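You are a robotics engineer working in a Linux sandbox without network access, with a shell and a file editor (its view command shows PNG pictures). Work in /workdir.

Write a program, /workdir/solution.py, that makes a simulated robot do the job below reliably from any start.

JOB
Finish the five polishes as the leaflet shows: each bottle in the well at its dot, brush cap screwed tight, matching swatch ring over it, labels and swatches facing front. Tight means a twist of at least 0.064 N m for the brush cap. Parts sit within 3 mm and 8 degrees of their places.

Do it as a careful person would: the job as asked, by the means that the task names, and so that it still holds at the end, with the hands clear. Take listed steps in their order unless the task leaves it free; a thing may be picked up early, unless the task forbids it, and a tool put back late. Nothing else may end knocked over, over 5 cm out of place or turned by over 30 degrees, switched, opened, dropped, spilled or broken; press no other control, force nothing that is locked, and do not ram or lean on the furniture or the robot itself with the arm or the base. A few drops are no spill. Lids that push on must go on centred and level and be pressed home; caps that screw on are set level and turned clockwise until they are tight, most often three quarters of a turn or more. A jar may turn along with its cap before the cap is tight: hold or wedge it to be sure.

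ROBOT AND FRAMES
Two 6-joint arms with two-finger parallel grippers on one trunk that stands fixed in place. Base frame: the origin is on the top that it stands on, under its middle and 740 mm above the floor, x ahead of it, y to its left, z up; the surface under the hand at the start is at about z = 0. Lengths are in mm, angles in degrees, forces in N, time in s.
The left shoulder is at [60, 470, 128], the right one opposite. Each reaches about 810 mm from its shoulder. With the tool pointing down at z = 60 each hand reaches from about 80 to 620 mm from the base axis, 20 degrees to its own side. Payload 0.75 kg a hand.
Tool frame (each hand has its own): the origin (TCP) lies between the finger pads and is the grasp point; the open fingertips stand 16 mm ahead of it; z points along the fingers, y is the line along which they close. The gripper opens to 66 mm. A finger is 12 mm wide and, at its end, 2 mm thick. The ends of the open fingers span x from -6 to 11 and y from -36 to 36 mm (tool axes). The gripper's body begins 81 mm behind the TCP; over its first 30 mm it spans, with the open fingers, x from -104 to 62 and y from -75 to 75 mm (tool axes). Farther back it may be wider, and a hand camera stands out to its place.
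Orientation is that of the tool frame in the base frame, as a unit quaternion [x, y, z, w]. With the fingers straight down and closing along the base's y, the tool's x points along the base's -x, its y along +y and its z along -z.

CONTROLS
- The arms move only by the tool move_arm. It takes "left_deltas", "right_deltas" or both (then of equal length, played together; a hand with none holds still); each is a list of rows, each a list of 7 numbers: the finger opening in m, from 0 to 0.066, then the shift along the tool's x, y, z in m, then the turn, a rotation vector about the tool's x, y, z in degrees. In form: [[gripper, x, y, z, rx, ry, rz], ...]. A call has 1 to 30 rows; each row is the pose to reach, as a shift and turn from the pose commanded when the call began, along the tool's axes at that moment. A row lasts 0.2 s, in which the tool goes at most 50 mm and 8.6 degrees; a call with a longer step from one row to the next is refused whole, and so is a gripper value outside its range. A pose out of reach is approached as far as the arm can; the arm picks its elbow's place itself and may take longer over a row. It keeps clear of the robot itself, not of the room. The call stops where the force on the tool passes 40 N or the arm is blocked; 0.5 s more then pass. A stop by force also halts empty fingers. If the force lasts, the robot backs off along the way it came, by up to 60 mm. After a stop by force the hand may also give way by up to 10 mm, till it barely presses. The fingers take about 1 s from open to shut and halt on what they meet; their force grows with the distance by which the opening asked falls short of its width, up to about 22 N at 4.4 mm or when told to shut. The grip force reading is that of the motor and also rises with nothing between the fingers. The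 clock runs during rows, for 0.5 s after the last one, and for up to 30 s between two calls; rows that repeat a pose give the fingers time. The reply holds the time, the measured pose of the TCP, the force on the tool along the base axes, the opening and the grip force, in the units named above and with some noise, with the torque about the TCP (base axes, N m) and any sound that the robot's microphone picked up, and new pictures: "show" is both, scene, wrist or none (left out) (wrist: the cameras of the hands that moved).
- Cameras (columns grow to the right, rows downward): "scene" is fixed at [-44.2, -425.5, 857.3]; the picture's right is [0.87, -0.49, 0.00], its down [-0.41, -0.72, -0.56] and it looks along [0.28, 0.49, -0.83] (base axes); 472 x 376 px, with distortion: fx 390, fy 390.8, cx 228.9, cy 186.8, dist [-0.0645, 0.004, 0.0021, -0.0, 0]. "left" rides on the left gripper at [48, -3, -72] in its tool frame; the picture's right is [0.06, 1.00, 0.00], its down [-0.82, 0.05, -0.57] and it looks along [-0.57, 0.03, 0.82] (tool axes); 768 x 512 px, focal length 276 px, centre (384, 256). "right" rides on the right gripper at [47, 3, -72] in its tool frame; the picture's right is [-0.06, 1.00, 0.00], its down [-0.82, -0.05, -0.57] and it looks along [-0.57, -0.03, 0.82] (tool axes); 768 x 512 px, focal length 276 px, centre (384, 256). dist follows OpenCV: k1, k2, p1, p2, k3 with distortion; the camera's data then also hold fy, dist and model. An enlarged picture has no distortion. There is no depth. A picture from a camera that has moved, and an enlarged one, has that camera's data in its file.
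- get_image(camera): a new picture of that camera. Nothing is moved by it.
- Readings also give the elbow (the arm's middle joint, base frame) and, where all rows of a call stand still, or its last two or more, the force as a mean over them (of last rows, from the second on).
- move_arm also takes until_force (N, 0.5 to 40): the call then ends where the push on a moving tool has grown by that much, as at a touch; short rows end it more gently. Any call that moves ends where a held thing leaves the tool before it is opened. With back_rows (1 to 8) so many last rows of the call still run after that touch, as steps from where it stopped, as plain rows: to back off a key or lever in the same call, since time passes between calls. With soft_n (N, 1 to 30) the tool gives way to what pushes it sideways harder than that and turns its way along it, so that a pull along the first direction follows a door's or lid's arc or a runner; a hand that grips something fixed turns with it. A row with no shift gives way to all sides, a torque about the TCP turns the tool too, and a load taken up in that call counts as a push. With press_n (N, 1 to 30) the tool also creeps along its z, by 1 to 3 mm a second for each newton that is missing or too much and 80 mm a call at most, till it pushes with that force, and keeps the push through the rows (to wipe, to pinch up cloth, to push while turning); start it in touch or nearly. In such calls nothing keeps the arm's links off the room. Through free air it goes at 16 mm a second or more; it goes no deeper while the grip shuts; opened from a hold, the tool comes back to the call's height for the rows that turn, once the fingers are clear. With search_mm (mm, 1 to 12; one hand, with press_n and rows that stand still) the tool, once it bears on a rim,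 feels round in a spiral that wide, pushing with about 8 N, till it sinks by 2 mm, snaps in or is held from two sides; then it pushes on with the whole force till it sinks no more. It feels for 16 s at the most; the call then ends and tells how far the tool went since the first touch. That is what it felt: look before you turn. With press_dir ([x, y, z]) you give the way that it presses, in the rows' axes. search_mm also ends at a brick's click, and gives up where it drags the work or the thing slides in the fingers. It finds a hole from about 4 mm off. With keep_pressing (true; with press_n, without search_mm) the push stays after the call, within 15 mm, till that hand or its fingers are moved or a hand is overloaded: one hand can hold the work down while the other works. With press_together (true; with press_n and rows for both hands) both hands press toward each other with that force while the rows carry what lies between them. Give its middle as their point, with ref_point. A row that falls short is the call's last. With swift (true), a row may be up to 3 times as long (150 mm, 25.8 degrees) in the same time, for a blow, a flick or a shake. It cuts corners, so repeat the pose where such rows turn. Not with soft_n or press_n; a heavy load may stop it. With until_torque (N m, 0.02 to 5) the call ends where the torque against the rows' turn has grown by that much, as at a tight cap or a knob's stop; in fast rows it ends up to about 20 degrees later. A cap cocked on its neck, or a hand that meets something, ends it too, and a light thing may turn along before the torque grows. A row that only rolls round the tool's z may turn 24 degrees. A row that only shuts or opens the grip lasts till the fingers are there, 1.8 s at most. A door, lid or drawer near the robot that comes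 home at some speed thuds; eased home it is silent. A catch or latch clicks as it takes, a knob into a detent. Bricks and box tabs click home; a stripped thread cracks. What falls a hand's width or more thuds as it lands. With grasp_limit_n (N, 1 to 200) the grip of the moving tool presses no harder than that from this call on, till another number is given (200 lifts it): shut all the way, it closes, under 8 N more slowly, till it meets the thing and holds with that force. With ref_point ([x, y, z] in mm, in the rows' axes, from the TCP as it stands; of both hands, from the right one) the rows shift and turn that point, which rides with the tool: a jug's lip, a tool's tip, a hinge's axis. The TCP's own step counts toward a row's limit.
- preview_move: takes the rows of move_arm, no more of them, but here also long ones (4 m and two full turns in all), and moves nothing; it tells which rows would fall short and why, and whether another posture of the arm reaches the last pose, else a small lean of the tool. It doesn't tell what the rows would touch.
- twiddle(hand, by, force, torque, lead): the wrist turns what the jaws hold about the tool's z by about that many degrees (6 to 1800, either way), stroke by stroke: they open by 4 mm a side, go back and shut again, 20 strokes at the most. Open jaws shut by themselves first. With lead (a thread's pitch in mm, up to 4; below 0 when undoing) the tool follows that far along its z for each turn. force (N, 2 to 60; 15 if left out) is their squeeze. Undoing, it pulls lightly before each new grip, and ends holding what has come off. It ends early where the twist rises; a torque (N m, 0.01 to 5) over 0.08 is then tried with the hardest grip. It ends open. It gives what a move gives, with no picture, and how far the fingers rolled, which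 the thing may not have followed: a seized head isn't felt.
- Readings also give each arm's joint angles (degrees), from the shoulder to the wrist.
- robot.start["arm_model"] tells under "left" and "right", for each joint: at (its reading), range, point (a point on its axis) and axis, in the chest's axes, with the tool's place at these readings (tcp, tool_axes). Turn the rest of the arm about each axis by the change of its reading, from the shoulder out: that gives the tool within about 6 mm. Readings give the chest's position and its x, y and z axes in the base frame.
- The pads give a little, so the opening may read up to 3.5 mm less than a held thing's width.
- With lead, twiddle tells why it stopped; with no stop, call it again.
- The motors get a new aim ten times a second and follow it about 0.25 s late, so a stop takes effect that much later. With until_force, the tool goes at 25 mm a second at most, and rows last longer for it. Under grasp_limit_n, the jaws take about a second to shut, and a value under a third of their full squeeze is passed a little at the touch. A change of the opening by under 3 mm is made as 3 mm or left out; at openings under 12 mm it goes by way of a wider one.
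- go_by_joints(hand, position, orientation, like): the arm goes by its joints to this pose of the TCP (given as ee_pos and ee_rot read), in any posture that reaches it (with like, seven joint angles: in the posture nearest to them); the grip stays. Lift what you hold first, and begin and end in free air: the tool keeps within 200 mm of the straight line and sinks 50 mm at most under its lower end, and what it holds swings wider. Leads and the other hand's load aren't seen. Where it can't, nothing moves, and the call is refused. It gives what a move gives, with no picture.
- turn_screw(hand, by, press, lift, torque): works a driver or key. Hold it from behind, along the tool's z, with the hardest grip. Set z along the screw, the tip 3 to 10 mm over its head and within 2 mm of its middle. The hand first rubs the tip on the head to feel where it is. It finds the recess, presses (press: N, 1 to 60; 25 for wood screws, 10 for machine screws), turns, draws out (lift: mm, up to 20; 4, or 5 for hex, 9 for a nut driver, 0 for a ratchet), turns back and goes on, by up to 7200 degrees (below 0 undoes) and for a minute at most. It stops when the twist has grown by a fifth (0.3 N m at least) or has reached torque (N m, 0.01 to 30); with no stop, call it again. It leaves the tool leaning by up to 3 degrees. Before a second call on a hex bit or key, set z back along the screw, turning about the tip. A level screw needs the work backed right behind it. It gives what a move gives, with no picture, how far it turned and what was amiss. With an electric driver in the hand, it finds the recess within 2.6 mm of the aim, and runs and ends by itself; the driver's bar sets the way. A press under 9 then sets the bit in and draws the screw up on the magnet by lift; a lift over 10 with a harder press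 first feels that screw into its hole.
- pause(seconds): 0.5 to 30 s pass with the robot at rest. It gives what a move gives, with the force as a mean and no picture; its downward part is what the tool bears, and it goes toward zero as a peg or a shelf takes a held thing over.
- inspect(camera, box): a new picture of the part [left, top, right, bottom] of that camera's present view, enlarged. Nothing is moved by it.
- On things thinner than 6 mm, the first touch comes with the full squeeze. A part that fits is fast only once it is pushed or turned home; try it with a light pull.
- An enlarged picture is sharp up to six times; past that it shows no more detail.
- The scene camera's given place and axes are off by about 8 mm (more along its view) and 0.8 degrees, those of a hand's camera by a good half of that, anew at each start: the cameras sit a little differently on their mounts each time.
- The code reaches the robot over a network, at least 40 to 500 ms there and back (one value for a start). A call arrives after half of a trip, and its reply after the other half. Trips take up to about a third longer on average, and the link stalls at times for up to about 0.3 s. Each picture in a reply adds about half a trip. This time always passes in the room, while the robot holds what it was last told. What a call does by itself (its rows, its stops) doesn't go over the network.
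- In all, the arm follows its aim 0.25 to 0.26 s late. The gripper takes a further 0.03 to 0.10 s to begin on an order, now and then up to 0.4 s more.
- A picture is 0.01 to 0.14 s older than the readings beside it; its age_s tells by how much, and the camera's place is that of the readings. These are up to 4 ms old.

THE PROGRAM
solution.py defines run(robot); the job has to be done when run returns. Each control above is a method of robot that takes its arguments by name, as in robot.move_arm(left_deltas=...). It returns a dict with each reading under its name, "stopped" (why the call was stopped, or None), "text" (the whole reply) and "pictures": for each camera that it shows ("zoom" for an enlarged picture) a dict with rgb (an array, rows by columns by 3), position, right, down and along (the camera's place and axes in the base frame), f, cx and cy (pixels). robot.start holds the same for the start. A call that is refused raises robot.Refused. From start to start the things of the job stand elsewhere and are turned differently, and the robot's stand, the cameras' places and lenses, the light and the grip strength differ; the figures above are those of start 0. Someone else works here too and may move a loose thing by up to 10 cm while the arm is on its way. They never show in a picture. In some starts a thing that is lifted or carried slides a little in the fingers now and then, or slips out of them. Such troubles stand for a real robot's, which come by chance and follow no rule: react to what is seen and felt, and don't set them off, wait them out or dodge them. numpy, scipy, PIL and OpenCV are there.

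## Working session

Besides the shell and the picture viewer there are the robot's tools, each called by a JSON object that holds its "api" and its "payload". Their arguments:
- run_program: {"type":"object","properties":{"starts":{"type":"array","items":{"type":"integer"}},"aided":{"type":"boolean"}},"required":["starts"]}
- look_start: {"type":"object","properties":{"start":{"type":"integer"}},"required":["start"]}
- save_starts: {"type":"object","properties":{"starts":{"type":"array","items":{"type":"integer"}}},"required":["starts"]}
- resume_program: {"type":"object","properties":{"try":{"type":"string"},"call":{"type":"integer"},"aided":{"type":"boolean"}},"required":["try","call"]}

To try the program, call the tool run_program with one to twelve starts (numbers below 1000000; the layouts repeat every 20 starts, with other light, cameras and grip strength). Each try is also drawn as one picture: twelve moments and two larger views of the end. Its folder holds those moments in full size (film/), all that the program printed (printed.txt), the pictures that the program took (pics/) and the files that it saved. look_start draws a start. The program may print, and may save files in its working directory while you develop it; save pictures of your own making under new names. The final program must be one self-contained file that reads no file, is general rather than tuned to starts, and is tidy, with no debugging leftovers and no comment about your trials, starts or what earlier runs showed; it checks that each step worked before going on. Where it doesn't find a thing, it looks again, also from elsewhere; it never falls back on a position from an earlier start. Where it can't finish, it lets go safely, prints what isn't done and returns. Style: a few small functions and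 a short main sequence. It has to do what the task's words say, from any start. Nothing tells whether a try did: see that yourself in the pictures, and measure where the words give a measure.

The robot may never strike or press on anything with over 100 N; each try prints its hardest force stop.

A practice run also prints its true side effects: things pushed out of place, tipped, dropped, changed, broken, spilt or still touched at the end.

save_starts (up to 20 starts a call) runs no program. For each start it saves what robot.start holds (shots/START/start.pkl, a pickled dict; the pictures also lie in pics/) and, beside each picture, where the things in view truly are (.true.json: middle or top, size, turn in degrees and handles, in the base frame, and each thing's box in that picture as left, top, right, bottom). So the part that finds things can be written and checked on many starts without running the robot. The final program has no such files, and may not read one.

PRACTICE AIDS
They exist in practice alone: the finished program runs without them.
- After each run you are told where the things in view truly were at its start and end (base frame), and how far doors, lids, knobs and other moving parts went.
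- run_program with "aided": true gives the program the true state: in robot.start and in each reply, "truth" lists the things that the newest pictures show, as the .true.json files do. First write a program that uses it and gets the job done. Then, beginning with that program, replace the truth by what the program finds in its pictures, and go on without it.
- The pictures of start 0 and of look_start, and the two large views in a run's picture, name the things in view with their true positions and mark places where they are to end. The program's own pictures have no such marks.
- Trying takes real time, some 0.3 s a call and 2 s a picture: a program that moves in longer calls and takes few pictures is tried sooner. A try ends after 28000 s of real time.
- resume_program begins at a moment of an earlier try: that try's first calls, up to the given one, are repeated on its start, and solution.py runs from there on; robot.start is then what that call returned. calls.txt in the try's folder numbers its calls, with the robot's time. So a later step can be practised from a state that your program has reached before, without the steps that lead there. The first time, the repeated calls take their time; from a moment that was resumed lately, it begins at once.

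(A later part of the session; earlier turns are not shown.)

```bash
cd /workdir && cat src/c_arm.py
```

```text
# ---------------------------------------------------------------- arms

DOWN = frame(turn=(0, 180, 0))
WIDE_OPEN = Fingers.bulk(Fingers.open)


class Trouble(Exception):
    """A step has not gone as it should."""


def camera_of(picture):
    pose = frame(picture["position"])
    pose[:3, :3] = Rotation.from_matrix(np.c_[picture["right"], picture["down"], picture["along"]]).as_matrix()
    return pose


class Chain:
    """An arm's links. Joints: swing, upper arm from the vertical, elbow, forearm roll, wrist bend, tool roll."""
    low, high = np.array([-150, -60, 15, -150, 14, -168]), np.array([150, 79, 149, 150, 121, 168])

    def __init__(self, start, side):
        model = start["arm_model"][side]
        shoulder, elbow, wrist = np.array(model["point"])[[1, 3, 5]]
        self.shoulder = shoulder + start["chest position"]
        self.upper, self.fore, self.hand = norm(np.diff([shoulder, elbow, wrist, model["tcp"]], axis=0), axis=1)

    def pose(self, q):
        return (frame(self.shoulder, (0, 0, q[0])) @ frame(turn=(0, q[1], 0)) @ frame((0, 0, self.upper), (0, q[2], 0))
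                @ frame((0, 0, self.fore), (0, 0, q[3])) @ frame(turn=(0, q[4], 0))
                @ frame((0, 0, self.hand), (0, 0, q[5])))

    def joints(self, pose):
        x, y, z = put(pose, (0, 0, -self.hand)) - self.shoulder
        cosine = (x * x + y * y + z * z - self.upper ** 2 - self.fore ** 2) / (2 * self.upper * self.fore)
        bend = np.arccos(np.clip(cosine, -1, 1))
        lean = np.arctan2(np.hypot(x, y), z) - np.arctan2(self.fore * np.sin(bend), self.upper + self.fore * np.cos(bend))
        arm = np.degrees([np.arctan2(y, x), lean, bend])
        m = (spin(arm[0]) @ frame(turn=(0, arm[1] + arm[2], 0)))[:3, :3].T @ pose[:3, :3]
        return np.r_[arm, np.degrees([np.arctan2(m[1, 2], m[0, 2]), np.arccos(np.clip(m[2, 2], -1, 1)),
                                      np.arctan2(m[2, 1], -m[2, 0])])]

    def play(self, q):
        """How far each joint sags below its aim, and the dead band that friction adds either way."""
        x, y, _ = self.pose(q)[:3, 3] - self.shoulder
        out = np.hypot(x, y) / 500
        return np.array([0, -.95 * out, -.75 * out, 0, 0, 0]), np.array([.11, .8 * out, .42, .19, .26, .1])


class Arm:
    """One arm with its camera. Its poses are true ones: the errors found by calibrate are taken out."""

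    def __init__(self, robot, side, headroom):
        self.robot, self.side, self.sign, self.headroom = robot, side, 1 if side == "left" else -1, headroom
        self.chain = Chain(robot.start, side)
        self.errors, self.stand = np.zeros(6), np.eye(4)
        self.opening, self.held, self.hold, self.doubt = Fingers.open, None, None, 0
        self.read(robot.start)
        aim = self.chain.pose(self.q + self.chain.play(self.q)[0])
        self.aim = self.chain.joints(frame(aim[:3, 3], 5 * np.round(turn_of(aim @ DOWN) / 5)) @ DOWN)
        self.trim = np.zeros((2, 6))
        picture = robot.start["pictures"][side]
        self.given_mount = self.mount = inv(self.chain.pose(self.q)) @ camera_of(picture)
        self.lens = View(picture, np.eye(4))

    def read(self, reply):
        pose = frame(reply[self.side + "_ee_pos"])
        pose[:3, :3] = Rotation.from_quat(reply[self.side + "_ee_rot"]).as_matrix()
        self.q, self.gap, self.reply = self.chain.joints(pose), reply[self.side + "_finger_gap"], reply

    @property
    def pose(self):
        return self.posed(self.q)

    @property
    def carried(self):
        """The pose of the part in the fingers."""
        return self.pose @ inv(self.hold)

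    @property
    def load(self):
        return put(inv(self.hold), self.held.shape.corners) if self.held else np.zeros((0, 3))

    def posed(self, q):
        return self.stand @ self.chain.pose(q + self.errors)

    def joints(self, pose):
        return self.chain.joints(inv(self.stand) @ pose) - self.errors

    def leeway(self, pose):
        """Degrees left to the nearest joint limit; below 0 the pose is out of reach."""
        q = self.joints(pose)
        return min((q - Chain.low).min(), (Chain.high - q).min())

    def within_reach(self, pose):
        """The pose, its tool leaning toward the shoulder by as much as the arm needs to get there."""
        x, y, _ = pose[:3, 3] - self.chain.shoulder
        for lean in range(60):
            leaning = frame(pose[:3, 3], lean * np.array([y, -x, 0]) / np.hypot(x, y)) @ frame(-pose[:3, 3]) @ pose
            if self.joints(leaning)[2] >= Chain.low[2]:
                return leaning
        return pose

    def aloft(self, pose, load):
        """The pose raised till hand and load pass over everything on the table."""
        return raised(pose, max(0, self.headroom() - put(pose, np.vstack([WIDE_OPEN, load]))[:, 2].min()))

    def upright(self, pose, load):
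        """The pose over the same spot with the tool pointing down and its roll at the middle of its range."""
        x, y, _ = pose[:3, 3] - self.chain.shoulder
        return self.within_reach(self.aloft(frame(pose[:3, 3], (0, 0, np.degrees(np.arctan2(y, x)))) @ DOWN, load))

    def route(self, a, b, step=30):
        """Poses along the straight way from a to b, turning whichever way the wrist allows; None if neither does."""
        turn = b @ inv(a)
        yaw, shift = yaw_of(turn), b[:3, 3] - a[:3, 3]
        lean = turn_of(spin(-yaw) @ turn)
        for yaw in (yaw, yaw - np.copysign(360, yaw)):
            count = int(max(norm(shift) / step, np.hypot(yaw, norm(lean)) / 6.5)) + 1
            poses = [frame(a[:3, 3] + t * shift, (0, 0, t * yaw)) @ frame(turn=t * lean) @ frame(-a[:3, 3]) @ a
                     for t in np.arange(count + 1) / count]
            jumps = abs(np.diff([self.joints(pose) for pose in poses], axis=0)).max()
            if jumps < 30 and min(map(self.leeway, poses[1:])) > min(self.leeway(a), 0) - 6:
                return poses[1:]
        return None

    def journey(self, a, b, load):
        """Poses that lead up from a, across and down to b; None if there is no such way."""
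        start, end = (self.within_reach(self.aloft(pose, load)) for pose in (a, b))
        for via in ([], [start], [end], [start, end]):
            stops = [a, start, *(self.upright(pose, load) for pose in via), end, b]
            legs = [self.route(p, q) for p, q in zip(stops, stops[1:]) if abs(offset(p, q)).max() > .01]
            if None not in legs:
                return sum(legs, [])
        return None

    def travel(self, goal):
        poses = self.journey(self.pose, goal, self.load)
        if poses is None:
            raise Trouble(f"the {self.side} arm finds no way to {goal[:3, 3].round()}")
        self.follow(poses)

    def shift(self, goal, step=30, touching=False):
        """Straight to the goal."""
        self.follow(self.route(self.pose, goal, step) or [], touching)

    def follow(self, poses, touching=False):
        """Takes the tool through the poses, aiming past each by the joints' sag and friction.

        What the joints still lack at the end of a free move trims the next moves in that direction.
        """
        for first in range(0, len(poses), 26):
            before, q, lag, aims, rising = self.q, self.q, self.aim - self.q, [], np.zeros(6, int)
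            for pose in poses[first:first + 26]:
                goal = self.joints(pose)
                sag, band = self.chain.play(goal)
                rising = np.where(abs(goal - q) > .02, goal > q, rising)
                needed = sag + band * (2 * rising - 1) + self.trim[rising, range(6)]
                q, lag = goal, lag + np.clip(abs(goal - q) / .12, 0, 1) * (needed - lag)
                aims.append(q + lag)
            aim = self.aim  #DBG
            self.send(aims)
            DBG.move(self, before, aim, aims, q, touching)  #DBG
            if self.reply["stopped"]:
                self.aim = self.q
                raise Trouble(self.reply["stopped"])
            if not touching:
                self.trim[rising, range(6)] += .45 * np.clip(q - self.q, -.5, .5) * (abs(q - before) > .1)
                self.trim = np.clip(self.trim, -.8, .8)

    def send(self, aims):
        start, steps = self.chain.pose(self.aim), [np.zeros(6)]
        for self.aim in aims:
            step = offset(start, self.chain.pose(self.aim))
            if norm(step[3:] - steps[-1][3:]) > 8.4 or norm(step[:3] - steps[-1][:3]) > 49:
                steps.append((step + steps[-1]) / 2)
            steps.append(step)
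        self.play_rows(steps[1:])

    def play_rows(self, steps, **options):
        rows = [[self.opening / 1000, *(float(x) / 1000 for x in step[:3]), *map(float, step[3:])] for step in steps]
        self.read(self.robot.move_arm(**{self.side + "_deltas": rows}, **options))

    def settle(self, goal, within, point=(0, 0, 0)):
        """Moves to the goal, a few times if need be, till that point of the tool is this close to its place."""
        for attempt in range(5):
            miss = put(goal, point) - put(self.pose, point)
            if norm(miss[:2]) < within and abs(miss[2]) < 2.5 * within and norm(offset(goal, self.pose)[3:]) < 1:
                break
            self.shift(goal, 8)
        DBG.note('settle', attempt, put(goal, point) - put(self.pose, point))  #DBG

    def steer(self, point, target):
        """The turns of the shoulder and of the wrist that take this point of the tool to the target."""
        def miss(turns):
            return np.r_[put(self.posed(self.q + (0, turns[0], 0, *turns[1:], 0)), point) - target, .2 * turns[1:]]

        turns = least_squares(miss, np.zeros(3)).x
        return np.array([0, turns[0], 0, 0, 0, 0]), np.array([0, 0, 0, *turns[1:], 0])

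    def line_up(self, point, target):
        """Turns the wrist till the shoulder alone can take that point of the tool to the target.

        The big joints move in jerks, so that only one of them at a time keeps to a fine line.
        """
        for attempt in range(4):
            shoulder, wrist = self.steer(point, target)
            if norm((put(self.posed(self.q + shoulder), point) - target)[:2]) < .35:
                break
            self.follow([self.posed(self.q + wrist)])
        DBG.note('lined up', attempt, (put(self.posed(self.q + self.steer(point, target)[0]), point) - target)[:2], 'over', (put(self.pose, point) - target)[2])  #DBG

    def nod(self, rise):
        """Raises or lowers the tool by the shoulder alone."""
        shoulder = self.steer((0, 0, 0), raised(self.pose, rise)[:3, 3])[0]
        self.follow([self.posed(self.q + shoulder * share) for share in (.4, .7, 1)], touching=rise < 0)

    def roll(self, angle, step, **options):
        """Turns the last joint alone. Gives the twist against a clockwise turn, in N m."""
        count = int(abs(angle) / step) + 1
        self.play_rows([(0, 0, 0, 0, 0, angle * (k + 1) / count) for k in range(count)], **options)
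        self.aim = self.q if self.reply["stopped"] else self.aim + (0, 0, 0, 0, 0, angle)
        return self.reply[self.side + "_torque"][2]

    def grip(self, opening, force=200):
        self.opening = opening
        self.play_rows(np.zeros((2, 6)), grasp_limit_n=force)
        if self.reply["stopped"]:
            self.aim = self.q

    def look(self, at=None, zoom=1):
        """A view from the hand's camera. Given points, it is enlarged round them, up to this zoom."""
        if at is None:
            picture = self.robot.get_image(camera=self.side)["pictures"][self.side]
        else:
            size = np.array(self.lens.rgb.shape[1::-1])
            pixels = self.lens.pixels(put(inv(self.pose @ self.mount), np.atleast_2d(at)))
            zoom = np.clip(min(size / (np.ptp(pixels, axis=0) + 30)), 1.1, zoom)
            half = size / zoom / 2
            middle = np.clip((pixels.min(0) + pixels.max(0)) / 2, half, size - half)
            box = [int(edge) for edge in (*(middle - half), *(middle + half))]
            picture = self.robot.inspect(camera=self.side, box=box)["pictures"]["zoom"]
        self.q = self.chain.joints(camera_of(picture) @ inv(self.given_mount))
        view = View(picture, self.pose @ self.mount, zoom)
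        view = view.without(put(self.pose, Fingers.shadow(self.gap) * (1, side, 1)) for side in (1, -1))
        DBG.view(self, view, picture)  #DBG
        return view

    def calibrate(self, sightings):
        """Finds the camera's true mount and the joints' errors from (joints, view, rack's pose) sightings.

        Gives the rack's pose.
        """
        self.mount = inv(spot_fingers([view for _, view, _ in sightings], self.given_mount)) @ self.given_mount
        seen = [(q, inv(view.camera) @ rack) for q, view, rack in sightings if rack is not None]
        rack = on_table(self.chain.pose(seen[0][0]) @ self.mount @ seen[0][1])
        slack = np.r_[1, 1, 1, 3, 3, 3, 40, 40, 3, .5, .5, 10, .4, .4, .8, .2, .2, .2]

        def misfit(x):
            mount, place = self.mount @ frame(x[12:15], x[15:]), rack @ frame(x[6:9], x[9:12])
            misses = [offset(self.chain.pose(q + x[:6]) @ mount, place @ inv(in_view)) for q, in_view in seen]
            return np.r_[(np.array(misses) / (.5, .5, .5, .15, .15, .15)).ravel(), x / slack]

        x = least_squares(misfit, np.zeros(18), loss="soft_l1", f_scale=2).x
        DBG.note('misfit', np.sqrt((misfit(x)[:-18].reshape(-1, 6) ** 2).mean(1)))  #DBG
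        self.errors, place = x[:6], rack @ frame(x[6:9], x[9:12])
        self.stand, self.mount = on_table(place) @ inv(place), self.mount @ frame(x[12:15], x[15:])
        return on_table(place)
```

```bash
cd /workdir && cat src/d_bench.py
```

```text
# ---------------------------------------------------------------- the bench and what stands on it

SURE = .6
LUCK = np.random.default_rng(0)


class Part:
    """A bottle, cap or ring. Its pose is None while it is still to be found."""

    def __init__(self, shape, colour, near):
        self.shape, self.colour, self.pose, self.near = shape, colour, None, near
        self.astray, self.front_known = False, shape is not Bottle

    def __str__(self):
        return f"{self.colour} {self.shape.name}"

    @property
    def middle(self):
        return put(self.pose, (0, 0, self.shape.height / 2))

    @property
    def lies(self):
        return tilt_of(self.pose) > 45

    @property
    def opening(self):
        return self.shape.width + (8 if self.lies and self.shape is Cap else 12)

    def lose(self, near):
        self.pose, self.near, self.astray, self.front_known = None, near[:2], True, self.shape is not Bottle

    def holds(self):
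        shape = self.shape
        if not self.lies:
            return [grasp(shape, turn, lean, shape.pad) for lean in shape.leans for turn in shape.turns]
        holds = [grasp(shape, turn, lean, (3, 0, 8)) for lean in shape.lying_leans for turn in (0, 90, 180, 270)]
        return [hold for hold in holds if tilt_of(self.pose @ hold @ DOWN) < 55 and abs((self.pose @ hold)[2, 1]) < .4]

    def tool(self, hold):
        """Where the tool goes to take the part. Beside a lying part the fingers stay above the ground."""
        tool = self.pose @ hold
        sunk = self.middle[2] - self.shape.width / 2 - put(tool, Fingers.bulk(self.opening))[:, 2].min()
        return tool @ frame((0, 0, max(sunk, 0) / tool[2, 2])) if self.lies else tool

    def approach(self, arm, hold, boxes):
        """The easiest way to get the fingers round the part, as (cost, tool). Round a cap they may roll off a wall."""
        may_roll = self.lies and self.shape is Cap and tilt_of(self.pose @ hold @ DOWN) < 15
        tools = [self.tool(spin(roll) @ hold) for roll in ((0, 12, -12, 23, -23) if may_roll else [0])]
        tools = [frame(4 * overhang(tool)) @ tool for tool in tools]
        load = put(inv(hold), self.shape.corners)
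        return min(((strain(arm, tool, self.opening, boxes, load), tool) for tool in tools), key=cost_of)


class Polish:
    def __init__(self, index, colour):
        self.index, self.colour, self.fault = index, colour, None
        self.bottle, self.cap, self.ring = Part(Bottle, colour, (280, 310)), None, Part(Ring, colour, (280, -280))


def box(pose, corners):
    low, high = np.min(corners, axis=0), np.max(corners, axis=0)
    return inv(pose @ frame((low + high) / 2)), (high - low) / 2


def cost_of(way):
    return way[0]


def overhang(tool):
    """The level way from the higher finger to the lower one, times the sine of the hand's roll."""
    return -tool[:3, 1] * (1, 1, 0) * tool[2, 1]


def grasp(shape, turn, lean, pad):
    """The tool's pose in the frame of the part that it holds. It leans toward the side of its camera."""
    tool = spin(turn) @ DOWN @ frame(turn=(0, -lean, 0)) @ frame(np.negative(pad))
    return raised(tool, shape.tips - put(tool, Fingers.corners(0)[1:3])[:, 2].min())


def strain(arm, tool, opening, boxes, load):
    """What speaks against the hand's going there: tight joints, little room and a lean. Infinite if it can't."""
    leeway = arm.leeway(tool)
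    leeway = leeway if leeway < 0 else min(leeway, arm.leeway(arm.aloft(tool, load)))
    if leeway < 0:
        return np.inf
    bulk = Fingers.bulk(opening)
    points = put(tool, bulk)
    room = (abs(points @ boxes[0][:, :3, :3].transpose(0, 2, 1) + boxes[0][:, None, :3, 3]) - boxes[1]).max(2).min()
    room = min(room, points[bulk[:, 2] < -40, 2].min() - BOARD)
    return np.inf if room < -3 else max(0, 14 - leeway) + 3 * max(0, 7 - room) + .2 * tilt_of(tool @ DOWN)


def easiest_end(arm, shape, start, hold, goals, boxes):
    """Of the goals, given as (cost, pose), the one that is easiest to take a held part to."""
    load = put(inv(hold), shape.corners)
    ends = [(cost + strain(arm, goal @ hold, shape.width + 8, boxes, load) + arm.doubt * LUCK.random()
             + abs(arm.joints(goal @ hold)[5] - arm.joints(start)[5]) / 90, goal) for cost, goal in goals]
    for cost, goal in sorted(ends, key=cost_of)[:3]:
        if cost < np.inf and arm.journey(start, goal @ hold, load) is not None:
            return cost, goal
    return np.inf, None


class Bench:
    """What is known of the table, and the ways to look at it."""

    def __init__(self, robot):
        self.rack = self.holder = None
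        self.left, self.right = self.arms = Arm(robot, "left", self.headroom), Arm(robot, "right", self.headroom)
        self.polishes = [Polish(index, colour) for index, colour in enumerate(Rack.colours)]
        self.bottles = [polish.bottle for polish in self.polishes]
        self.rings = [polish.ring for polish in self.polishes]
        self.caps = [Part(Cap, "gold", (280, -280)) for _ in self.polishes]
        self.parts = self.bottles + self.caps + self.rings

    def well(self, polish, height=0):
        return self.rack @ frame(Rack.wells[polish.index] + (0, 0, height))

    def resting(self):
        return [part for part in self.parts if part.pose is not None and part not in (self.left.held, self.right.held)]

    def headroom(self):
        tops = [part.pose[2, 3] + part.shape.height for part in self.resting() if part.shape is Cap]
        return max([60, *tops]) + 13

    def obstacles(self, apart_from=None):
        """Boxes round the camera pole, the arms' stands, the leaflet behind the rack and everything seen."""
        boxes = [box(np.eye(4), [(-45, -45, 0), (45, 45, 900)])] + ([self.holder] if self.holder else [])
        boxes += [box(frame(arm.chain.shoulder), [(-60, -60, -130), (60, 60, 60)]) for arm in self.arms]
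        if self.rack is not None:
            foot = max(385, put(self.rack, Rack.wells)[:, 0].max() + 70)
            boxes += [box(frame((foot, self.rack[1, 3], 0), (0, 20, 0)), [(0, -260, 0), (150, 260, 285)]),
                      box(self.rack, [Rack.half * (-1, -1, 0), Rack.half])]
        boxes += [box(part.pose, solid) for part in self.resting() if part is not apart_from for solid in part.shape.solids]
        return np.array([into for into, _ in boxes]), np.array([[half] for _, half in boxes])

    def plan(self, part, goals):
        """The easiest grasp that takes the part to one of the goals, as (cost, arm, hold)."""
        boxes, best = self.obstacles(part), (np.inf, None, None)
        picks = [(part.approach(arm, hold, boxes)[0] + arm.doubt * LUCK.random(), arm, hold)
                 for arm in self.arms for hold in part.holds()]
        for cost, arm, hold in sorted(picks, key=cost_of):
            if cost + (0 if part.lies else .2 * tilt_of(hold @ DOWN)) + 1 < best[0]:
                cost += easiest_end(arm, part.shape, part.tool(hold), hold, goals, boxes)[0]
                best = min(best, (cost, arm, hold), key=cost_of)
        return best

    def free_places(self, part, tilt):
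        """Poses in which the part, tilted by so much, has the table to itself; the nearest come first."""
        intos, halves = self.obstacles(part)
        stance = lying(0, tilt) @ frame(-part.shape.corners.mean(0))
        stance = raised(stance, -put(stance, part.shape.corners)[:, 2].min())
        spots = sorted(grid((130, 185), (0, -70, 70, -150, 150), [0]), key=lambda spot: norm(spot - part.middle))
        return [frame(spot, (0, 0, yaw)) @ stance for spot in spots for yaw in range(0, 360, 45 if tilt else 90)
                if (abs(intos @ (*spot, 1))[:, :3] - halves[:, 0]).max(1).min() > 38]

    def stages(self, part, goals):
        """The goals; then places to stand the part on the way there; then places to lay it on the way to those."""
        yield goals if part.front_known else []
        for tilt in {Bottle: (0, 90), Cap: (90,), Ring: (0,)}[part.shape]:
            there, places = copy.copy(part), []
            for there.pose in self.free_places(part, tilt)[:40]:
                places.append((min(self.plan(there, goals)[0], 200) + abs(there.pose[1, 3]) / 15, there.pose))
            yield places
            goals = places

    def park(self, arm):
        rest = frame((250, 400 * arm.sign, 210)) @ DOWN
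        if norm((arm.pose - rest)[:3, 3]) > 30:
            arm.travel(rest)

    def go(self, arm, tool):
        """Takes the arm there, once the other one is out of its way."""
        other = self.right if arm is self.left else self.left
        if other.pose[1, 3] * other.sign < 290 or norm((other.pose - tool)[:2, 3]) < 280:
            self.park(other)
        arm.travel(arm.within_reach(tool))

    def look_at(self, arm, point, height, yaws=(0, 45, -45, 90, -90), lean=0):
        """A view of the point from above, with the first of these yaws that the hand has room for; or None."""
        arm.opening = arm.opening if arm.held else Fingers.open
        for yaw in yaws:
            tool = frame(point, (0, 0, yaw)) @ DOWN @ frame(turn=(0, -lean, 0)) @ frame((0, 0, -height))
            tool = arm.within_reach(arm.aloft(tool, arm.load))
            if strain(arm, tool, Fingers.open, self.obstacles(), arm.load) < 25 and arm.journey(arm.pose, tool, arm.load):
                self.go(arm, tool)
                return arm.look()
        return None

    def look_at_front(self, polish):
        """A close view of the polish, if possible from the side of the dots."""
        well = level(self.well(polish))
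        arm = min(self.arms, key=lambda arm: norm(arm.chain.shoulder - well[:3, 3]))
        for yaw in (0, 25, -25, 50, -50, 90, -90, 180):
            side = well @ spin(90 + yaw)
            if self.look_at(arm, put(side, (-25, 0, 0)), 120, [yaw_of(side)]):
                return arm.look(put(well, (0, 0, Bottle.neck)), 2.5)
        raise Trouble("the hand can't get a view of the polish")

    def unhidden(self, view, part=None):
        """The view less the known parts, or less those that are nearer than this part."""
        def distance(other):
            return norm(put(other.pose, (0, 0, other.shape.height)) - view.camera[:3, 3])

        others = [other for other in self.parts if other.pose is not None and other is not part
                  and (part is None or distance(other) < distance(part))]
        return view.without(put(other.pose, solid) for other in others for solid in other.shape.solids
                            if view.scale(other.middle) < view.focal / 30)

    def see(self, view, part, reach=5, poses=()):
        """Updates the part's pose from the view. Tells whether it is still about where it was."""
        in_rack = (abs(put(inv(self.rack), part.pose[:3, 3])) < Rack.half + 40).all() and not part.lies
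        colour = None if in_rack and part.shape is Ring else part.colour
        pose, fit = track(self.unhidden(view, part), part.shape, colour, [part.pose, *poses], reach,
                          LOOSE if in_rack else STANDING, Rack.half[2] + 1 if in_rack else -np.inf, .3)
        DBG.note('see', part, fit, offset(part.pose, pose))  #DBG
        part.pose = pose if fit > .45 else part.pose
        return fit > .45

    def see_label(self, view, bottle):
        """Turns the bottle's pose so that its front is the face that shows the label, if one does."""
        for turn in () if bottle.lies else (0, 90, 180, 270):
            if label_share(self.unhidden(view, bottle), bottle.pose @ spin(turn)) > .55:
                bottle.pose, bottle.front_known = bottle.pose @ spin(turn), True
                return

    def see_rack(self, view):
        """Updates the rack's pose from the view. Tells whether it is still about where it was."""
        view = self.unhidden(view)
        pose = match(view, Rack, [self.rack @ spin(a) for a in span(2, 1)], grid(span(7, .7), span(7, .7), [0]))
        pose, fit = refine(view, Rack, pose, (3, 3, 2, .5, .5, 2), least=.2)
        DBG.fit(view, Rack, pose, fit, -9)  #DBG
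        DBG.note('see rack', fit, offset(self.rack, pose))  #DBG
        self.rack = pose if fit > .5 else self.rack
        return fit > .5

    def search_rack(self, arm):
        """Looks over the middle of the table. Gives (joints, view, rack's pose)."""
        for y, x in grid((60, 150, 0), (280, 350, 210)):
            view = self.look_at(arm, (x, y * arm.sign, 0), 260)
            rack, fit = spot_rack(self.unhidden(view)) if view else (None, 0)
            if fit > SURE:
                return arm.q, view, rack
        raise Trouble("the rack is nowhere to be seen")

    def find_rack_again(self, arm):
        """Searches for the rack, and moves with it the parts that it holds."""
        rack = on_table(self.search_rack(arm)[2])
        for part in self.resting():
            if (abs(put(inv(self.rack), part.pose[:3, 3]))[:2] < Rack.half[:2]).all():
                part.pose = rack @ inv(on_table(self.rack)) @ part.pose
        self.rack = rack

    def calibrate(self, arm):
        """Looks at the rack from several sides, which tells where hand and camera truly are."""
        sightings = [self.search_rack(arm)]
        rack = sightings[0][2]
        near_end = min(put(rack, [(-45, 0, 0), (45, 0, 0)]), key=lambda point: -point[1] * arm.sign) * (1, 1, 0)
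        for height, yaw, lean in ((150, 0, 0), (125, -55, 0), (140, 50, 0), (130, 0, 20), (180, -25, 10), (180, 25, 0)):
            view = self.look_at(arm, near_end + (12, 0, 0), height, [yaw * arm.sign], lean)
            if view:
                pose, fit = spot_rack(view)
                sightings.append((arm.q, view, pose if fit > .75 else None))
            if sum(pose is not None for _, _, pose in sightings) == 5:
                break
        rack = arm.calibrate(sightings)
        if self.rack is None or norm(offset(self.rack, rack) / (25, 25, 25, 4, 4, 4)) > 1:
            self.rack = rack
        arm.stand = self.rack @ inv(rack) @ arm.stand
        DBG.note('calibrated', arm.side, len(sightings), arm.errors, (arm.mount - arm.given_mount)[:3, 3], offset(np.eye(4), arm.stand), rack[:2, 3], yaw_of(rack))  #DBG

    def search(self, parts):
        """Looks over the table till these parts are found, beginning where they are most likely to be."""
        missing = [part for part in parts if part.pose is None]
        if not missing:
            return
        near = np.add(missing[0].near, (-20, 0))
        others = sorted(grid((160, 260, 360), span(420, 140)), key=lambda point: norm(point - near))
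        for x, y in [near, *others]:
            arm = self.left if y > 0 else self.right
            view = self.look_at(arm, (x, y, 0), 200)
            if view:
                self.note_parts(view, missing)
                for part in missing:
                    self.note_stray(arm, view, part)
            if all(part.pose is not None for part in parts):
                break
        for part in missing:
            part.astray = part.pose is None
        DBG.parts(parts)  #DBG

    def note_parts(self, view, parts):
        """Enters those of the missing parts that the view shows as they rest as a rule, and the labels that it shows."""
        for turn, part in [(turn, part) for turn in range(2) for part in parts]:
            if part.pose is None and not part.astray:
                pose, fit = spot(self.unhidden(view), part.shape, part.colour, part.shape.stances[turn:][:1], STANDING, 10)
                DBG.note('spot', part, turn, fit, pose is not None and pose[:3, 3])  #DBG
                part.pose = pose if fit > SURE else None
        for part in parts:
            if part.pose is not None and not part.front_known and self.see(view, part, 4):
                self.see_label(view, part)

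    def note_stray(self, arm, view, part):
        """Looks closely at each patch in the colour of a part that has gone astray, and at what it may have struck."""
        for point in patches(self.unhidden(view), view.paint(part.colour), 25, part.shape.width)[:4]:
            if part.pose is None and part.astray and point[0] < 480:
                close = arm.look(point, 4)
                pose, fit = spot(self.unhidden(close), part.shape, part.colour, part.shape.fallen, FALLEN, 2)
                DBG.note('stray', part, fit, pose is not None and (pose[:3, 3].round(), round(tilt_of(pose))))  #DBG
                if fit > .72:
                    part.pose = pose
                    for other in self.resting():
                        if other is not part and norm(other.middle - part.middle) < 60:
                            self.see(view, other, 8)

    def note_holder(self):
        """The block that the caps stand in runs along their row, and may go on for one more hole at either end."""
        row = sorted((cap.pose[:3, 3] * (1, 1, 0) for cap in self.caps if cap.pose is not None and not cap.lies),
                     key=lambda point: point[1])
        if len(row) > 1:
            x, y, _ = row[-1] - row[0]
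            along = frame(row[0], (0, 0, np.degrees(np.arctan2(y, x))))
            self.holder = box(along, [(-66, -14.5, 0), (np.hypot(x, y) + 66, 14.5, HOLDER)])

    def read_label(self, bottle):
        """Looks at the bottle's faces in turn till one shows the label."""
        arm = self.left if bottle.pose[1, 3] > 0 else self.right
        for yaw in sorted(yaw_of(bottle.pose) % 90 + np.arange(-180, 180, 90), key=lambda yaw: -abs(yaw)):
            if bottle.front_known or bottle.lies:
                return
            point = put(frame(bottle.pose[:3, 3], (0, 0, yaw)), (-25, 0, 0))
            view = self.look_at(arm, point, 115, (yaw, yaw + 30, yaw - 30))
            if view:
                self.note_parts(view, [other for other in self.bottles if other.pose is not None])
```

```bash
cd /workdir && cat src/e_job.py src/z_dbg.py; cat rv.py tr.sh build.sh
```

```text
# ---------------------------------------------------------------- handling

def over(tool, height):
    """The tool's pose drawn up by this much in the plane between its fingers."""
    up = np.array([0, 0, 1]) - tool[2, 1] * tool[:3, 1]
    return frame(up / norm(up) * height) @ tool


def aside(tool, distance):
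    """The tool's pose shifted toward its camera's side; less so the more it leans that way already."""
    side = tool[:3, 0] * (1, 1, 0)
    return frame(side / norm(side) * distance * max(0, 1 - tilt_of(tool @ DOWN) / 35)) @ tool


def holding(arm, part):
    return -3.7 < arm.gap - part.shape.width < 3


def see_in_hand(arm, view, floor=-np.inf):
    """Measures where the part now sits between the pads. What is under the floor is hidden."""
    part, expected, pad = arm.held, arm.carried, arm.pose @ frame(arm.held.shape.pad)
    if not holding(arm, part):
        raise Trouble(f"the {part} has slipped out")
    shape = HeldCap if part.shape is Cap else seen_as(part.shape, arm.hold @ DOWN)
    if shape is not HeldCap:
        view = copy.copy(view)
        view.clear = np.pad(np.ones(np.subtract(view.clear.shape, 6), "f4"), 3)

    def fitted(guess):
        return refine(view, shape, guess, (2, .5, 2, .7, 2, 1.5), floor, 3, .2, pad)

    poses = [pad @ frame(turn=(0, pitch, 0)) @ inv(pad) @ expected for pitch in span(20, 2)]
    shifts = grid(span(8.4, .6), [0], span(9, .6)) @ pad[:3, :3].T
    still, slid = fitted(expected), fitted(match(view, shape, poses, shifts, floor=floor, least=.2))
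    pose, fit = slid if slid[1] > still[1] + .05 else still
    DBG.fit(view, shape, pose, fit, floor)  #DBG
    DBG.note('in hand', part, still[1], slid[1], offset(expected, pose))  #DBG
    if fit > .5:
        arm.hold = inv(pose) @ arm.pose
    part.pose = arm.carried


def grab(bench, arm, part, hold):
    """Closes the fingers on the part, after a last look at it from just above."""
    arm.opening, boxes = Fingers.open, bench.obstacles(part)
    bench.go(arm, over(part.approach(arm, hold, boxes)[1], 44))
    view = arm.look(part.middle, 2)
    if not bench.see(view, part, 8, [part.pose @ spin(turn) for turn in (-6, 6) if part.shape is not Cap]):
        part.lose(part.middle)
        raise Trouble(f"the {part} is no longer where it was")
    tool = part.approach(arm, hold, boxes)[1]
    arm.grip(part.opening)
    arm.settle(over(tool, 14), 1.5)
    if part.lies and part.shape is Cap:
        scoop(arm, tool, part.tool(hold))
    else:
        arm.shift(tool, 4)
        arm.settle(tool, 1)
    arm.grip(0)
    DBG.note('gap', arm.gap, offset(tool, arm.pose))  #DBG
    if not holding(arm, part):
        raise Trouble(f"the fingers have missed the {part}")
    arm.held, arm.hold = part, hold @ frame(offset(part.pose @ hold, arm.pose)[:3] * (1, 0, 1))


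def scoop(arm, tool, righted):
    """Goes down to the ground round a lying cap. A rolled hand then rights itself, which rolls the cap off the wall."""
    arm.shift(over(tool, -1), 3, touching=True)
    DBG.note('scoop', np.degrees(np.arcsin(tool[2, 1])), offset(tool, arm.pose), arm.reply[arm.side + '_force'])  #DBG
    DBG.peek(arm)  #DBG
    if norm(overhang(tool)) > .1:
        arm.opening = Cap.width + 3
        arm.shift(frame(35 * overhang(tool)) @ righted, 3, touching=True)
        DBG.note('swept', offset(frame(35 * overhang(tool)) @ righted, arm.pose), arm.reply[arm.side + '_force'])  #DBG
        DBG.peek(arm)  #DBG


def hover(bench, arm, goal, height, zoom=2):
    """Carries the part to a little over the goal, and gives a view of both."""
    bench.go(arm, aside(raised(goal @ arm.hold, height), -20 * (arm.held.shape is Ring)))
    view = arm.look(np.vstack([put(arm.pose, arm.load), put(goal, (0, 0, -25))]), zoom)
    see_in_hand(arm, view)
    return view


def lower(arm, goal, entry, end=0, point=(0, 0, 0)):
    """Lowers the part to this end height over the goal. At the entry height that point of it has to slip in."""
    tool, point = goal @ arm.hold, put(inv(arm.hold), point)
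    arm.shift(raised(tool, entry + 4), 6)
    arm.settle(raised(tool, entry + 4), 1, point)
    for height in (entry - 8, end) if entry - 8 > end + 8 else (end,):
        arm.shift(raised(tool, height), 3, touching=True)
        left = put(arm.pose, point) - put(raised(tool, height), point)
        DBG.note('lowered', height, left, arm.reply[arm.side + '_force'])  #DBG
        if left[2] > 5 - min(height, 0):
            raise Trouble(f"the {arm.held} does not go in")


def release(arm):
    """Lets go, draws back and gives a view of the part."""
    part, arm.held.pose = arm.held, arm.carried
    arm.grip(part.shape.width + 10)
    arm.held = None
    return step_back(arm, part)


def step_back(arm, part):
    above = arm.within_reach(raised(arm.pose, 44))
    arm.shift(above, 8)
    arm.opening = Fingers.open
    arm.shift(arm.within_reach(aside(arm.aloft(above, arm.load), 30)), 8)
    return arm.look(part.middle, 2)


def set_down(bench, arm, place):
    part = arm.held
    hover(bench, arm, place, 15, 1.5)
    lower(arm, place, 0, -4)
    if not bench.see(release(arm), part, 8):
        part.lose(place[:3, 3])


def pick_up(bench, part, goals):
    """Lifts the part with the hand and grasp that take it to the goals most easily, or to a place on the way."""
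    bench.search([part])
    if part.pose is None:
        raise Trouble(f"the {part} is nowhere to be seen")
    bench.read_label(part)
    cost, arm, hold = np.inf, None, None
    for ends in bench.stages(part, goals):
        cost, arm, hold = min((cost, arm, hold), bench.plan(part, ends), key=cost_of)
        if cost < 60:
            break
    if arm is None:
        raise Trouble(f"neither hand can take the {part}")
    DBG.note('PLAN', part, len(ends), cost, arm.side, 'lean', tilt_of(hold @ DOWN), arm.joints(part.tool(hold)))  #DBG
    grab(bench, arm, part, hold)
    arm.shift(arm.within_reach(over(arm.pose, 35)), 6)
    return arm


def next_stop(bench, arm, stages):
    """The easiest end for the held part in the first of these stages that the hand can reach, and that stage."""
    for ends in stages:
        cost, end = easiest_end(arm, arm.held.shape, arm.pose, arm.hold, ends, bench.obstacles())
        if end is not None:
            DBG.note('END', cost, end[:3, 3], tilt_of(end), arm.joints(end @ arm.hold))  #DBG
            return end, ends
    raise Trouble(f"the hand can take the {arm.held} nowhere")


def fetch(bench, part, goal):
    """Gets the part into a hand that can take it to the goal, by way of the table if need be.

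    Gives the arm and the goal, which for a cap is turned to suit the hand.
    """
    goals = [(0, goal @ spin(turn)) for turn in (Cap.turns if part.shape is Cap else [0])]
    for _ in range(5):
        arm = next((arm for arm in bench.arms if arm.held is part), None) or pick_up(bench, part, goals)
        end, stage = next_stop(bench, arm, bench.stages(part, goals))
        if stage is goals:
            return arm, end
        set_down(bench, arm, end)
    raise Trouble(f"the {part} can't be brought to its place")


def recover(bench):
    """Draws the hands up from whatever they touch, and notes what they have dropped."""
    for arm in bench.arms:
        if arm.held and not holding(arm, arm.held):
            arm.held.lose(arm.pose[:3, 3])
            arm.held = None
        if not arm.held and arm.gap < 40:
            arm.grip(arm.gap + 10)
        arm.shift(arm.within_reach(arm.aloft(arm.pose, arm.load)), 8)


def leave(bench, arm):
    """Lays down what the hand still holds, and parks it."""
    part = arm.held
    if part:
        stages = ([(0, place @ spin(turn)) for place in bench.free_places(part, tilt) for turn in part.shape.turns]
                  for tilt in ((90, 65, 0) if part.shape is Cap else (0, 90)))
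        set_down(bench, arm, next_stop(bench, arm, stages)[0])
    bench.park(arm)


# ---------------------------------------------------------------- the leaflet's steps

def require(bench, arm, seen):
    """A place in the rack that isn't seen where it was has moved with the rack."""
    if not seen:
        bench.find_rack_again(arm)
        raise Trouble("the rack is not as it was")


def confirmed(bench, polish, part, test, view=None):
    """Tells whether the part passes the test, in the view at hand or else in one from the front."""
    if view and test(bench, view, polish):
        return True
    view = bench.look_at_front(polish)
    if test(bench, view, polish):
        return True
    if not bench.see(view, part, 8):
        part.lose(part.middle)
    return False


def bottle_sits(bench, view, polish):
    """Tells whether the view shows the bottle down in its well, its label to the front."""
    if not bench.see(view, polish.bottle, 8):
        return False
    bench.see_label(view, polish.bottle)
    bench.see_rack(view)
    DBG.note('BOTTLE', offset(bench.well(polish), polish.bottle.pose))  #DBG
    return (abs(offset(bench.well(polish), polish.bottle.pose)) < (3.5, 3.5, 3.5, 4, 4, 7)).all()


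def stand_bottle(bench, polish):
    bottle, depth = polish.bottle, Rack.half[2] - Rack.floor
    arm, goal = fetch(bench, bottle, level(bench.well(polish)))
    require(bench, arm, bench.see_rack(hover(bench, arm, goal, depth + 14, 1.3)))
    lower(arm, level(bench.well(polish)) @ frame(LUCK.uniform(-.1, .1, 3) * arm.doubt), depth, -2)
    if not confirmed(bench, polish, bottle, bottle_sits, release(arm)):
        raise Trouble("the bottle does not sit right in its well")


def see_bottle(bench, view, polish, poses=()):
    """Looks for the bottle in its well, or else in one of these poses."""
    well, bottle = level(bench.well(polish)), polish.bottle
    bottle.pose = well @ spin(np.clip(yaw_of(inv(well) @ bottle.pose), -5, 5))
    return bench.see(view, bottle, 8, poses)


def rim_height(bench, view, polish):
    """How high the cap's rim is over the bottle's shoulder; infinite unless the view shows the cap on the bottle."""
    polish.cap.pose = level(bench.well(polish, Bottle.height + 5))
    if not (bench.see(view, polish.cap, 10) and see_bottle(bench, view, polish)):
        return np.inf
    shoulder, rim = put(polish.bottle.pose, (0, 0, Bottle.height)), polish.cap.pose[:3, 3]
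    DBG.note('RIM', Bottle.height + view.height_over(shoulder, rim), rim - shoulder, tilt_of(polish.cap.pose), tilt_of(polish.bottle.pose))  #DBG
    return view.height_over(shoulder, rim) if norm((rim - shoulder)[:2]) < 5 else np.inf


def cap_is_on(bench, view, polish):
    return rim_height(bench, view, polish) < Bottle.neck - Bottle.height - 2.5


def cap_is_down(bench, view, polish):
    return rim_height(bench, view, polish) < 3.5 and tilt_of(polish.cap.pose) < 4


def neck_aim(view, neck, felt):
    """Where to set the cap next. The heights felt so far tell the neck's depth in the view; the aim spirals out."""
    ray = (neck - view.camera[:3, 3]) / norm(neck - view.camera[:3, 3])
    higher = np.clip(np.median(felt) - neck[2], -3, 3) if felt else 0
    spiral = put(spin(137.5 * len(felt)), (.3 * np.sqrt(max(len(felt) - 3, 0)), 0, 0))
    return neck + ray * higher * ray[2] / (ray[2] ** 2 + .1) + spiral


def peck(bench, arm, polish):
    """Sets the cap lightly on the neck, again and again, till it slips over it. Its brush is in the bottle.

    Once on, the cap may hold the bottle and lift it.
    """
    felt, sunk = [], False
    for _ in range(40):
        view = arm.look(put(arm.carried, [(0, 0, -30), (0, 0, 15)]), 3)
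        see_in_hand(arm, view, bench.well(polish, Bottle.neck)[2, 3])
        rim = arm.carried[:3, 3]
        hanging = frame(rim - (0, 0, Bottle.neck - 4.5), (0, 0, yaw_of(polish.bottle.pose)))
        seen = see_bottle(bench, view, polish, [hanging])
        neck = put(polish.bottle.pose, (0, 0, Bottle.neck))
        DBG.note('hovering', rim - neck, 'over', view.height_over(neck, rim), 'tilt', tilt_of(arm.carried))  #DBG
        if view.height_over(neck, rim) < -2.5 if seen else sunk:
            return
        if not seen or norm((rim - neck)[:2]) > 5:
            raise Trouble("the brush has missed the bottle")
        aim = neck_aim(view, neck, felt)
        if tilt_of(arm.carried) > 2.5 or rim[2] < aim[2] + 4:
            arm.shift(frame(aim + (0, 0, 9), (0, 0, yaw_of(arm.carried))) @ arm.hold, 3)
        arm.line_up(inv(arm.hold)[:3, 3], aim)
        arm.nod(aim[2] - 6 - arm.carried[2, 3])
        felt.append(arm.carried[2, 3])
        sunk = felt[-1] < aim[2] - 2.5
        DBG.note('PECK', len(felt), 'in' if sunk else 'no', arm.carried[:3, 3] - aim, 'aim', aim - neck)  #DBG
        if not sunk:
            arm.nod(9)
    raise Trouble("the cap does not slip over the neck")


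def choose_cap(bench, polish):
    """The cap that is in a hand or on this bottle already, or else the free one that is easiest to take."""
    bench.search(bench.caps)
    taken = [other.cap for other in bench.polishes if other is not polish]
    free = [cap for cap in bench.caps if cap.pose is not None and cap not in taken]
    if not free:
        raise Trouble("there is no cap to be seen")
    return min(free, key=lambda cap: (cap in bench.resting() and not on_neck(bench, polish, cap), cap.lies, -cap.pose[1, 3]))


def on_neck(bench, polish, cap):
    return cap in bench.resting() and norm(offset(bench.well(polish, Bottle.neck), cap.pose)[:3]) < 14


def seat_cap(bench, polish):
    cap = polish.cap = choose_cap(bench, polish)
    if on_neck(bench, polish, cap):
        _, arm, hold = bench.plan(cap, [(0, cap.pose)])
        if arm is None:
            raise Trouble("neither hand can take the cap")
        grab(bench, arm, cap, hold)
        arm.nod(8)
    else:
        arm, neck = fetch(bench, cap, level(bench.well(polish, Bottle.neck)))
        require(bench, arm, see_bottle(bench, hover(bench, arm, neck, Cap.brush + 9, 2.5), polish))
        neck[:3, 3] = put(polish.bottle.pose, (0, 0, Bottle.neck))
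        lower(arm, neck, Cap.brush, 10, (0, 0, -Cap.brush))
    peck(bench, arm, polish)
    arm.nod(min(bench.well(polish, Bottle.neck - 8)[2, 3] - arm.carried[2, 3], -1))
    if not confirmed(bench, polish, cap, cap_is_on, release(arm)):
        raise Trouble("the cap has not slipped over the neck")


def tighten(arm, tool):
    """Turns the cap clockwise, stroke by stroke, till it twists back at the fingers. Tells whether it does."""
    for _ in range(6):
        arm.settle(tool, 1)
        arm.grip(0, force=16)
        twist = arm.roll(280, 10, until_torque=.09)
        if arm.reply["stopped"]:
            twists = [arm.roll(9, 3) for _ in range(3)]
            DBG.note('  stopped', arm.reply['stopped'], twist, np.array(twists), arm.q[5])  #DBG
            twist = max(twists)
        DBG.note('stroke', twist, arm.q[5], arm.gap, offset(tool, arm.pose)[:3])  #DBG
        arm.grip(Cap.width + 9)
        if twist > .16:
            return True
        arm.roll(arm.joints(tool)[5] - arm.q[5], 20)
    return False


def screw_cap(bench, polish):
    if polish.fault and not confirmed(bench, polish, polish.cap, cap_is_on):
        seat_cap(bench, polish)
    cap = polish.cap
    arm = min(bench.arms, key=lambda arm: norm(arm.chain.shoulder - cap.middle))

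    def wound_back():
        tool = arm.within_reach(frame(cap.middle - (0, 0, Cap.height / 2)) @ grasp(Cap, 0, 0, (0, 0, 6)))
        return arm.posed(np.r_[arm.joints(tool)[:5], -150])

    arm.opening = Fingers.open
    bench.go(arm, raised(wound_back(), 42))
    require(bench, arm, bench.see(arm.look(cap.middle, 2.5), cap, 10))
    arm.grip(Cap.width + 9)
    arm.shift(wound_back(), 5)
    tight = tighten(arm, wound_back())
    view = step_back(arm, cap)
    if not (tight and confirmed(bench, polish, cap, cap_is_down, view)):
        raise Trouble("the cap is not screwed down tight")


def ring_goal(bench, polish):
    """The ring's place on the bottle's shoulder. It is turned halfway with the bottle, which has play in its well."""
    well = level(bench.well(polish, Bottle.height))
    return well @ spin(np.clip(yaw_of(inv(well) @ polish.bottle.pose), -4, 4) / 2)


def ring_sits(bench, view, polish):
    """Tells whether the view shows the ring round the foot of the cap, its swatch to the front."""
    ring, cap = polish.ring, polish.cap
    if not bench.see(view, cap):
        return False
    ring.pose = frame(put(cap.pose, (0, 0, -1)), (0, 0, yaw_of(ring.pose)))
    if not bench.see(view, ring, 1.5):
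        return False
    top = put(cap.pose, (0, 0, Cap.height))
    below = view.height_over(put(ring.pose, (0, 0, Ring.height)), top)
    DBG.note('RING', below, offset(ring_goal(bench, polish), ring.pose), top - put(bench.well(polish), (0, 0, 71)))  #DBG
    return (abs(below - (Cap.height + 1 - Ring.height)) < 3
            and (abs(offset(ring_goal(bench, polish), ring.pose)) < (4.5, 4.5, 5, 6, 6, 5)).all())


def hang_ring(bench, polish):
    ring, cap = polish.ring, polish.cap
    arm, goal = fetch(bench, ring, ring_goal(bench, polish))
    require(bench, arm, bench.see(hover(bench, arm, goal, Cap.height + 13), cap))
    goal[:3, 3] = put(cap.pose, (0, 0, Cap.height)) - (0, 0, Cap.height + 1)
    lower(arm, goal, Cap.height + 1, -1)
    if not confirmed(bench, polish, ring, ring_sits, release(arm)):
        raise Trouble("the ring does not sit right")


def attempt(bench, step, polish):
    """Tries the step a few times, each time with more chance in the choice of ways. Tells whether it has worked."""
    for doubt in (0, 0, 5, 10, 15):
        bench.left.doubt = bench.right.doubt = doubt
        try:
            if polish.fault:
                recover(bench)
            DBG.note('=====', step.__name__, polish.colour)  #DBG
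            step(bench, polish)
            polish.fault = None
            return True
        except (Trouble, bench.left.robot.Refused) as trouble:
            polish.fault = str(trouble)
            DBG.note('TROUBLE', trouble)  #DBG
    clear_hands(bench)
    return False


def work_through(bench, step, polishes):
    """Does the step for each polish that is in order so far. One that it fails with is put off till after the others."""
    queue = [polish for polish in polishes if polish.fault is None]
    for _ in range(3):
        queue = [polish for polish in queue if not attempt(bench, step, polish)]


def clear_hands(bench):
    for arm in bench.arms:
        for _ in range(3):
            try:
                recover(bench)
                leave(bench, arm)
                break
            except (Trouble, arm.robot.Refused) as trouble:
                print(f"The {arm.side} hand is not clear yet: {trouble}")


def run(robot):
    bench = Bench(robot)
    DBG.bench = bench  #DBG
    try:
        bench.calibrate(bench.right)
        bench.calibrate(bench.left)
        from_left = sorted(bench.polishes, key=lambda polish: -bench.well(polish)[1, 3])
        bench.search(bench.bottles)
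        work_through(bench, stand_bottle, from_left[::-1])
        bench.search(bench.caps + bench.rings)
        bench.note_holder()
        work_through(bench, seat_cap, from_left)
        work_through(bench, screw_cap, from_left[::-1])
        work_through(bench, hang_ring, from_left)
    except (Trouble, robot.Refused) as trouble:
        print(f"The job is not done: {trouble}")
    clear_hands(bench)
    for polish in bench.polishes:
        if polish.fault:
            print(f"The {polish.colour} polish is not done: {polish.fault}")


import pickle, time, traceback
np.set_printoptions(precision=2, suppress=True, linewidth=200)
class DBG:
    f = open('log.txt', 'w'); views = []; moves = []; last = None; im = None; bench = None; t = 0; calls = 0; pecks = 0; sounds = []
    def note(*a):
        print('%4.0f c%d v%d' % (DBG.t, DBG.calls, len(DBG.views) - 1), *[('%.2f' % x if isinstance(x, (float, np.floating)) else x) for x in a], file=DBG.f, flush=True)
    def parts(ps):
        for p in ps: DBG.note(' ', p, None if p.pose is None else (p.pose[:3, 3].round(), round(yaw_of(p.pose)), round(tilt_of(p.pose)), p.front_known))
    def move(arm, before, aim, aims, q, touching):
        DBG.moves.append(dict(side=arm.side, before=before, aim=aim, aims=np.array(aims[-2:]), n=len(aims), goal=q, q=arm.q, touching=touching, t=DBG.t, stopped=arm.reply['stopped'], load=arm.held is not None, F=arm.reply[arm.side + '_force'], trim=arm.trim.copy()))
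        if arm.reply['stopped']: DBG.note('STOPPED', arm.side, arm.reply['stopped'])
    def flush():
        if DBG.last is not None: cv2.imwrite('v%03d.jpg' % (len(DBG.views) - 1), DBG.im, [cv2.IMWRITE_JPEG_QUALITY, 85])
    def view(arm, view, picture):
        DBG.flush(); DBG.last = view.rgb; DBG.im = view.rgb[..., ::-1].copy(); b = DBG.bench
        DBG.views.append(dict(side=arm.side, camera=view.camera, tool=arm.pose, gap=arm.gap, call=DBG.calls, q=arm.q, zoom=view.zoom, lens={k: picture[k] for k in ('f', 'cx', 'cy')}, hold=arm.hold,
            held=arm.held and b.parts.index(arm.held), rack=b.rack, parts=[None if p.pose is None else p.pose.copy() for p in b.parts]))
    def fit(view, shape, pose, fit, floor):
        if view.rgb is not DBG.last or fit < .3: return
        uv = view.trace(pose, visible_edges(view, shape, pose, floor))[0]
        for u in uv[(sample(view.clear, uv) > .5)]: cv2.circle(DBG.im, tuple(int(a * 8) for a in u), 7, (0, 255, 0) if fit > .55 else (255, 128, 0), -1, cv2.LINE_AA, 3)
    def peek(arm):
        q = arm.q; arm.look(arm.pose[:3, 3], 1.5); arm.q = q
class Counted:
    def __init__(s, r): s.r = r; s.start = r.start; s.Refused = r.Refused
    def __getattr__(s, n):
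        def call(**k):
            out = getattr(s.r, n)(**k); DBG.calls += 1; DBG.t = out.get('t', DBG.t)
            for l in out.get('text', '').split('\n'):
                if any(w in l for w in ('sound', 'heard', 'thud', 'crack', 'click', 'out of reach', 'short')): DBG.note('TEXT', l[:160])
            return out
        return call
_run = run
def run(robot):
    try: _run(Counted(robot))
    except Exception: DBG.note(traceback.format_exc()); print(traceback.format_exc()[-600:])
    DBG.flush(); DBG.note('FINISHED cpu', time.process_time()); pickle.dump(dict(views=DBG.views, moves=DBG.moves), open('log.pkl', 'wb'))
"""Replay of logged views with the present sources."""
import pickle, glob, sys, time, os, re
for f in ('a_shapes','b_vision','c_arm','d_bench','e_job'): exec(open(f'/workdir/src/{f}.py').read())
np.set_printoptions(precision=2,suppress=True,linewidth=170)
from mont import mont
class _D:
    def __getattr__(s,n): return lambda *a,**k:None
DBG=_D()
_logs={}
def log(run):
    d=glob.glob(f'/workdir/runs/{run}')[0]
    if d not in _logs:
        L=pickle.load(open(d+'/log.pkl','rb')); L['dir']=d; L['pics']=sorted(p for p in glob.glob(d+'/pics/*.png') if not os.path.basename(p).startswith('000'))
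        L['pics'].sort(key=lambda p:int(os.path.basename(p).split('_')[0])); _logs[d]=L
    return _logs[d]
def view(run,i,fingers=True):
    L=log(run); v=L['views'][i]; rgb=cv2.imread(L['pics'][i])[...,::-1].copy()
    V=View({'rgb':rgb,**v['lens']},v['camera'],v['zoom'])
    if fingers: V=V.without(put(v['tool'],Fingers.shadow(v['gap'])*(1,s,1)) for s in (1,-1))
    return V,v
def draw(V,items,crop=None):
    im=(V.rgb*(.7+.3*V.clear[...,None]))[...,::-1].astype('u1').copy(); k=1
    if crop is not None:
        c=V.pixels(crop[0]); k=512/(2*crop[1]*V.scale(crop[0])); im=cv2.warpAffine(im,np.array([[k,0,256-k*c[0]],[0,k,256-k*c[1]]]),(512,512),flags=cv2.INTER_CUBIC)
    for n,(shape,pose) in enumerate(items):
        uv=V.trace(pose,shape.edges(V.eye(pose)))[0]
        if crop is not None: uv=(uv-c)*k+256
        for u in uv[(abs(uv)<2000).all(1)]: cv2.circle(im,tuple(int(a*8) for a in u),9,[(0,255,0),(255,160,0),(255,0,255)][n%3],-1,cv2.LINE_AA,3)
    return im
def lines(run): return open(log(run)['dir']+'/log.txt').read().split('\n')
RUNS19=[f'019_start{s}' for s in (121,123,124,125,130,132,136,139)]
#!/bin/bash
# first troubles per step
for d in runs/$1_start*; do echo "== ${d##*start}"; grep -E "=====|TROUBLE" $d/log.txt | awk '/=====/{s=$5" "$6; next} {t=$0; sub(/^.*TROUBLE /,"",t); t=substr(t,1,60); k=s": "t; if(!(k in n)){o[++m]=k; f[k]=$1" "$3}; n[k]++} END{for(i=1;i<=m;i++) print "  "f[o[i]], o[i], "x"n[o[i]]}' | head -${2:-7}; done
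#!/bin/bash
cd /workdir
if [ "$1" = final ]; then cat src/[a-e]_*.py | grep -v '#DBG' > solution.py; else cat src/[a-e]_*.py src/z_dbg.py > solution.py; fi
python3 -m py_compile solution.py
```

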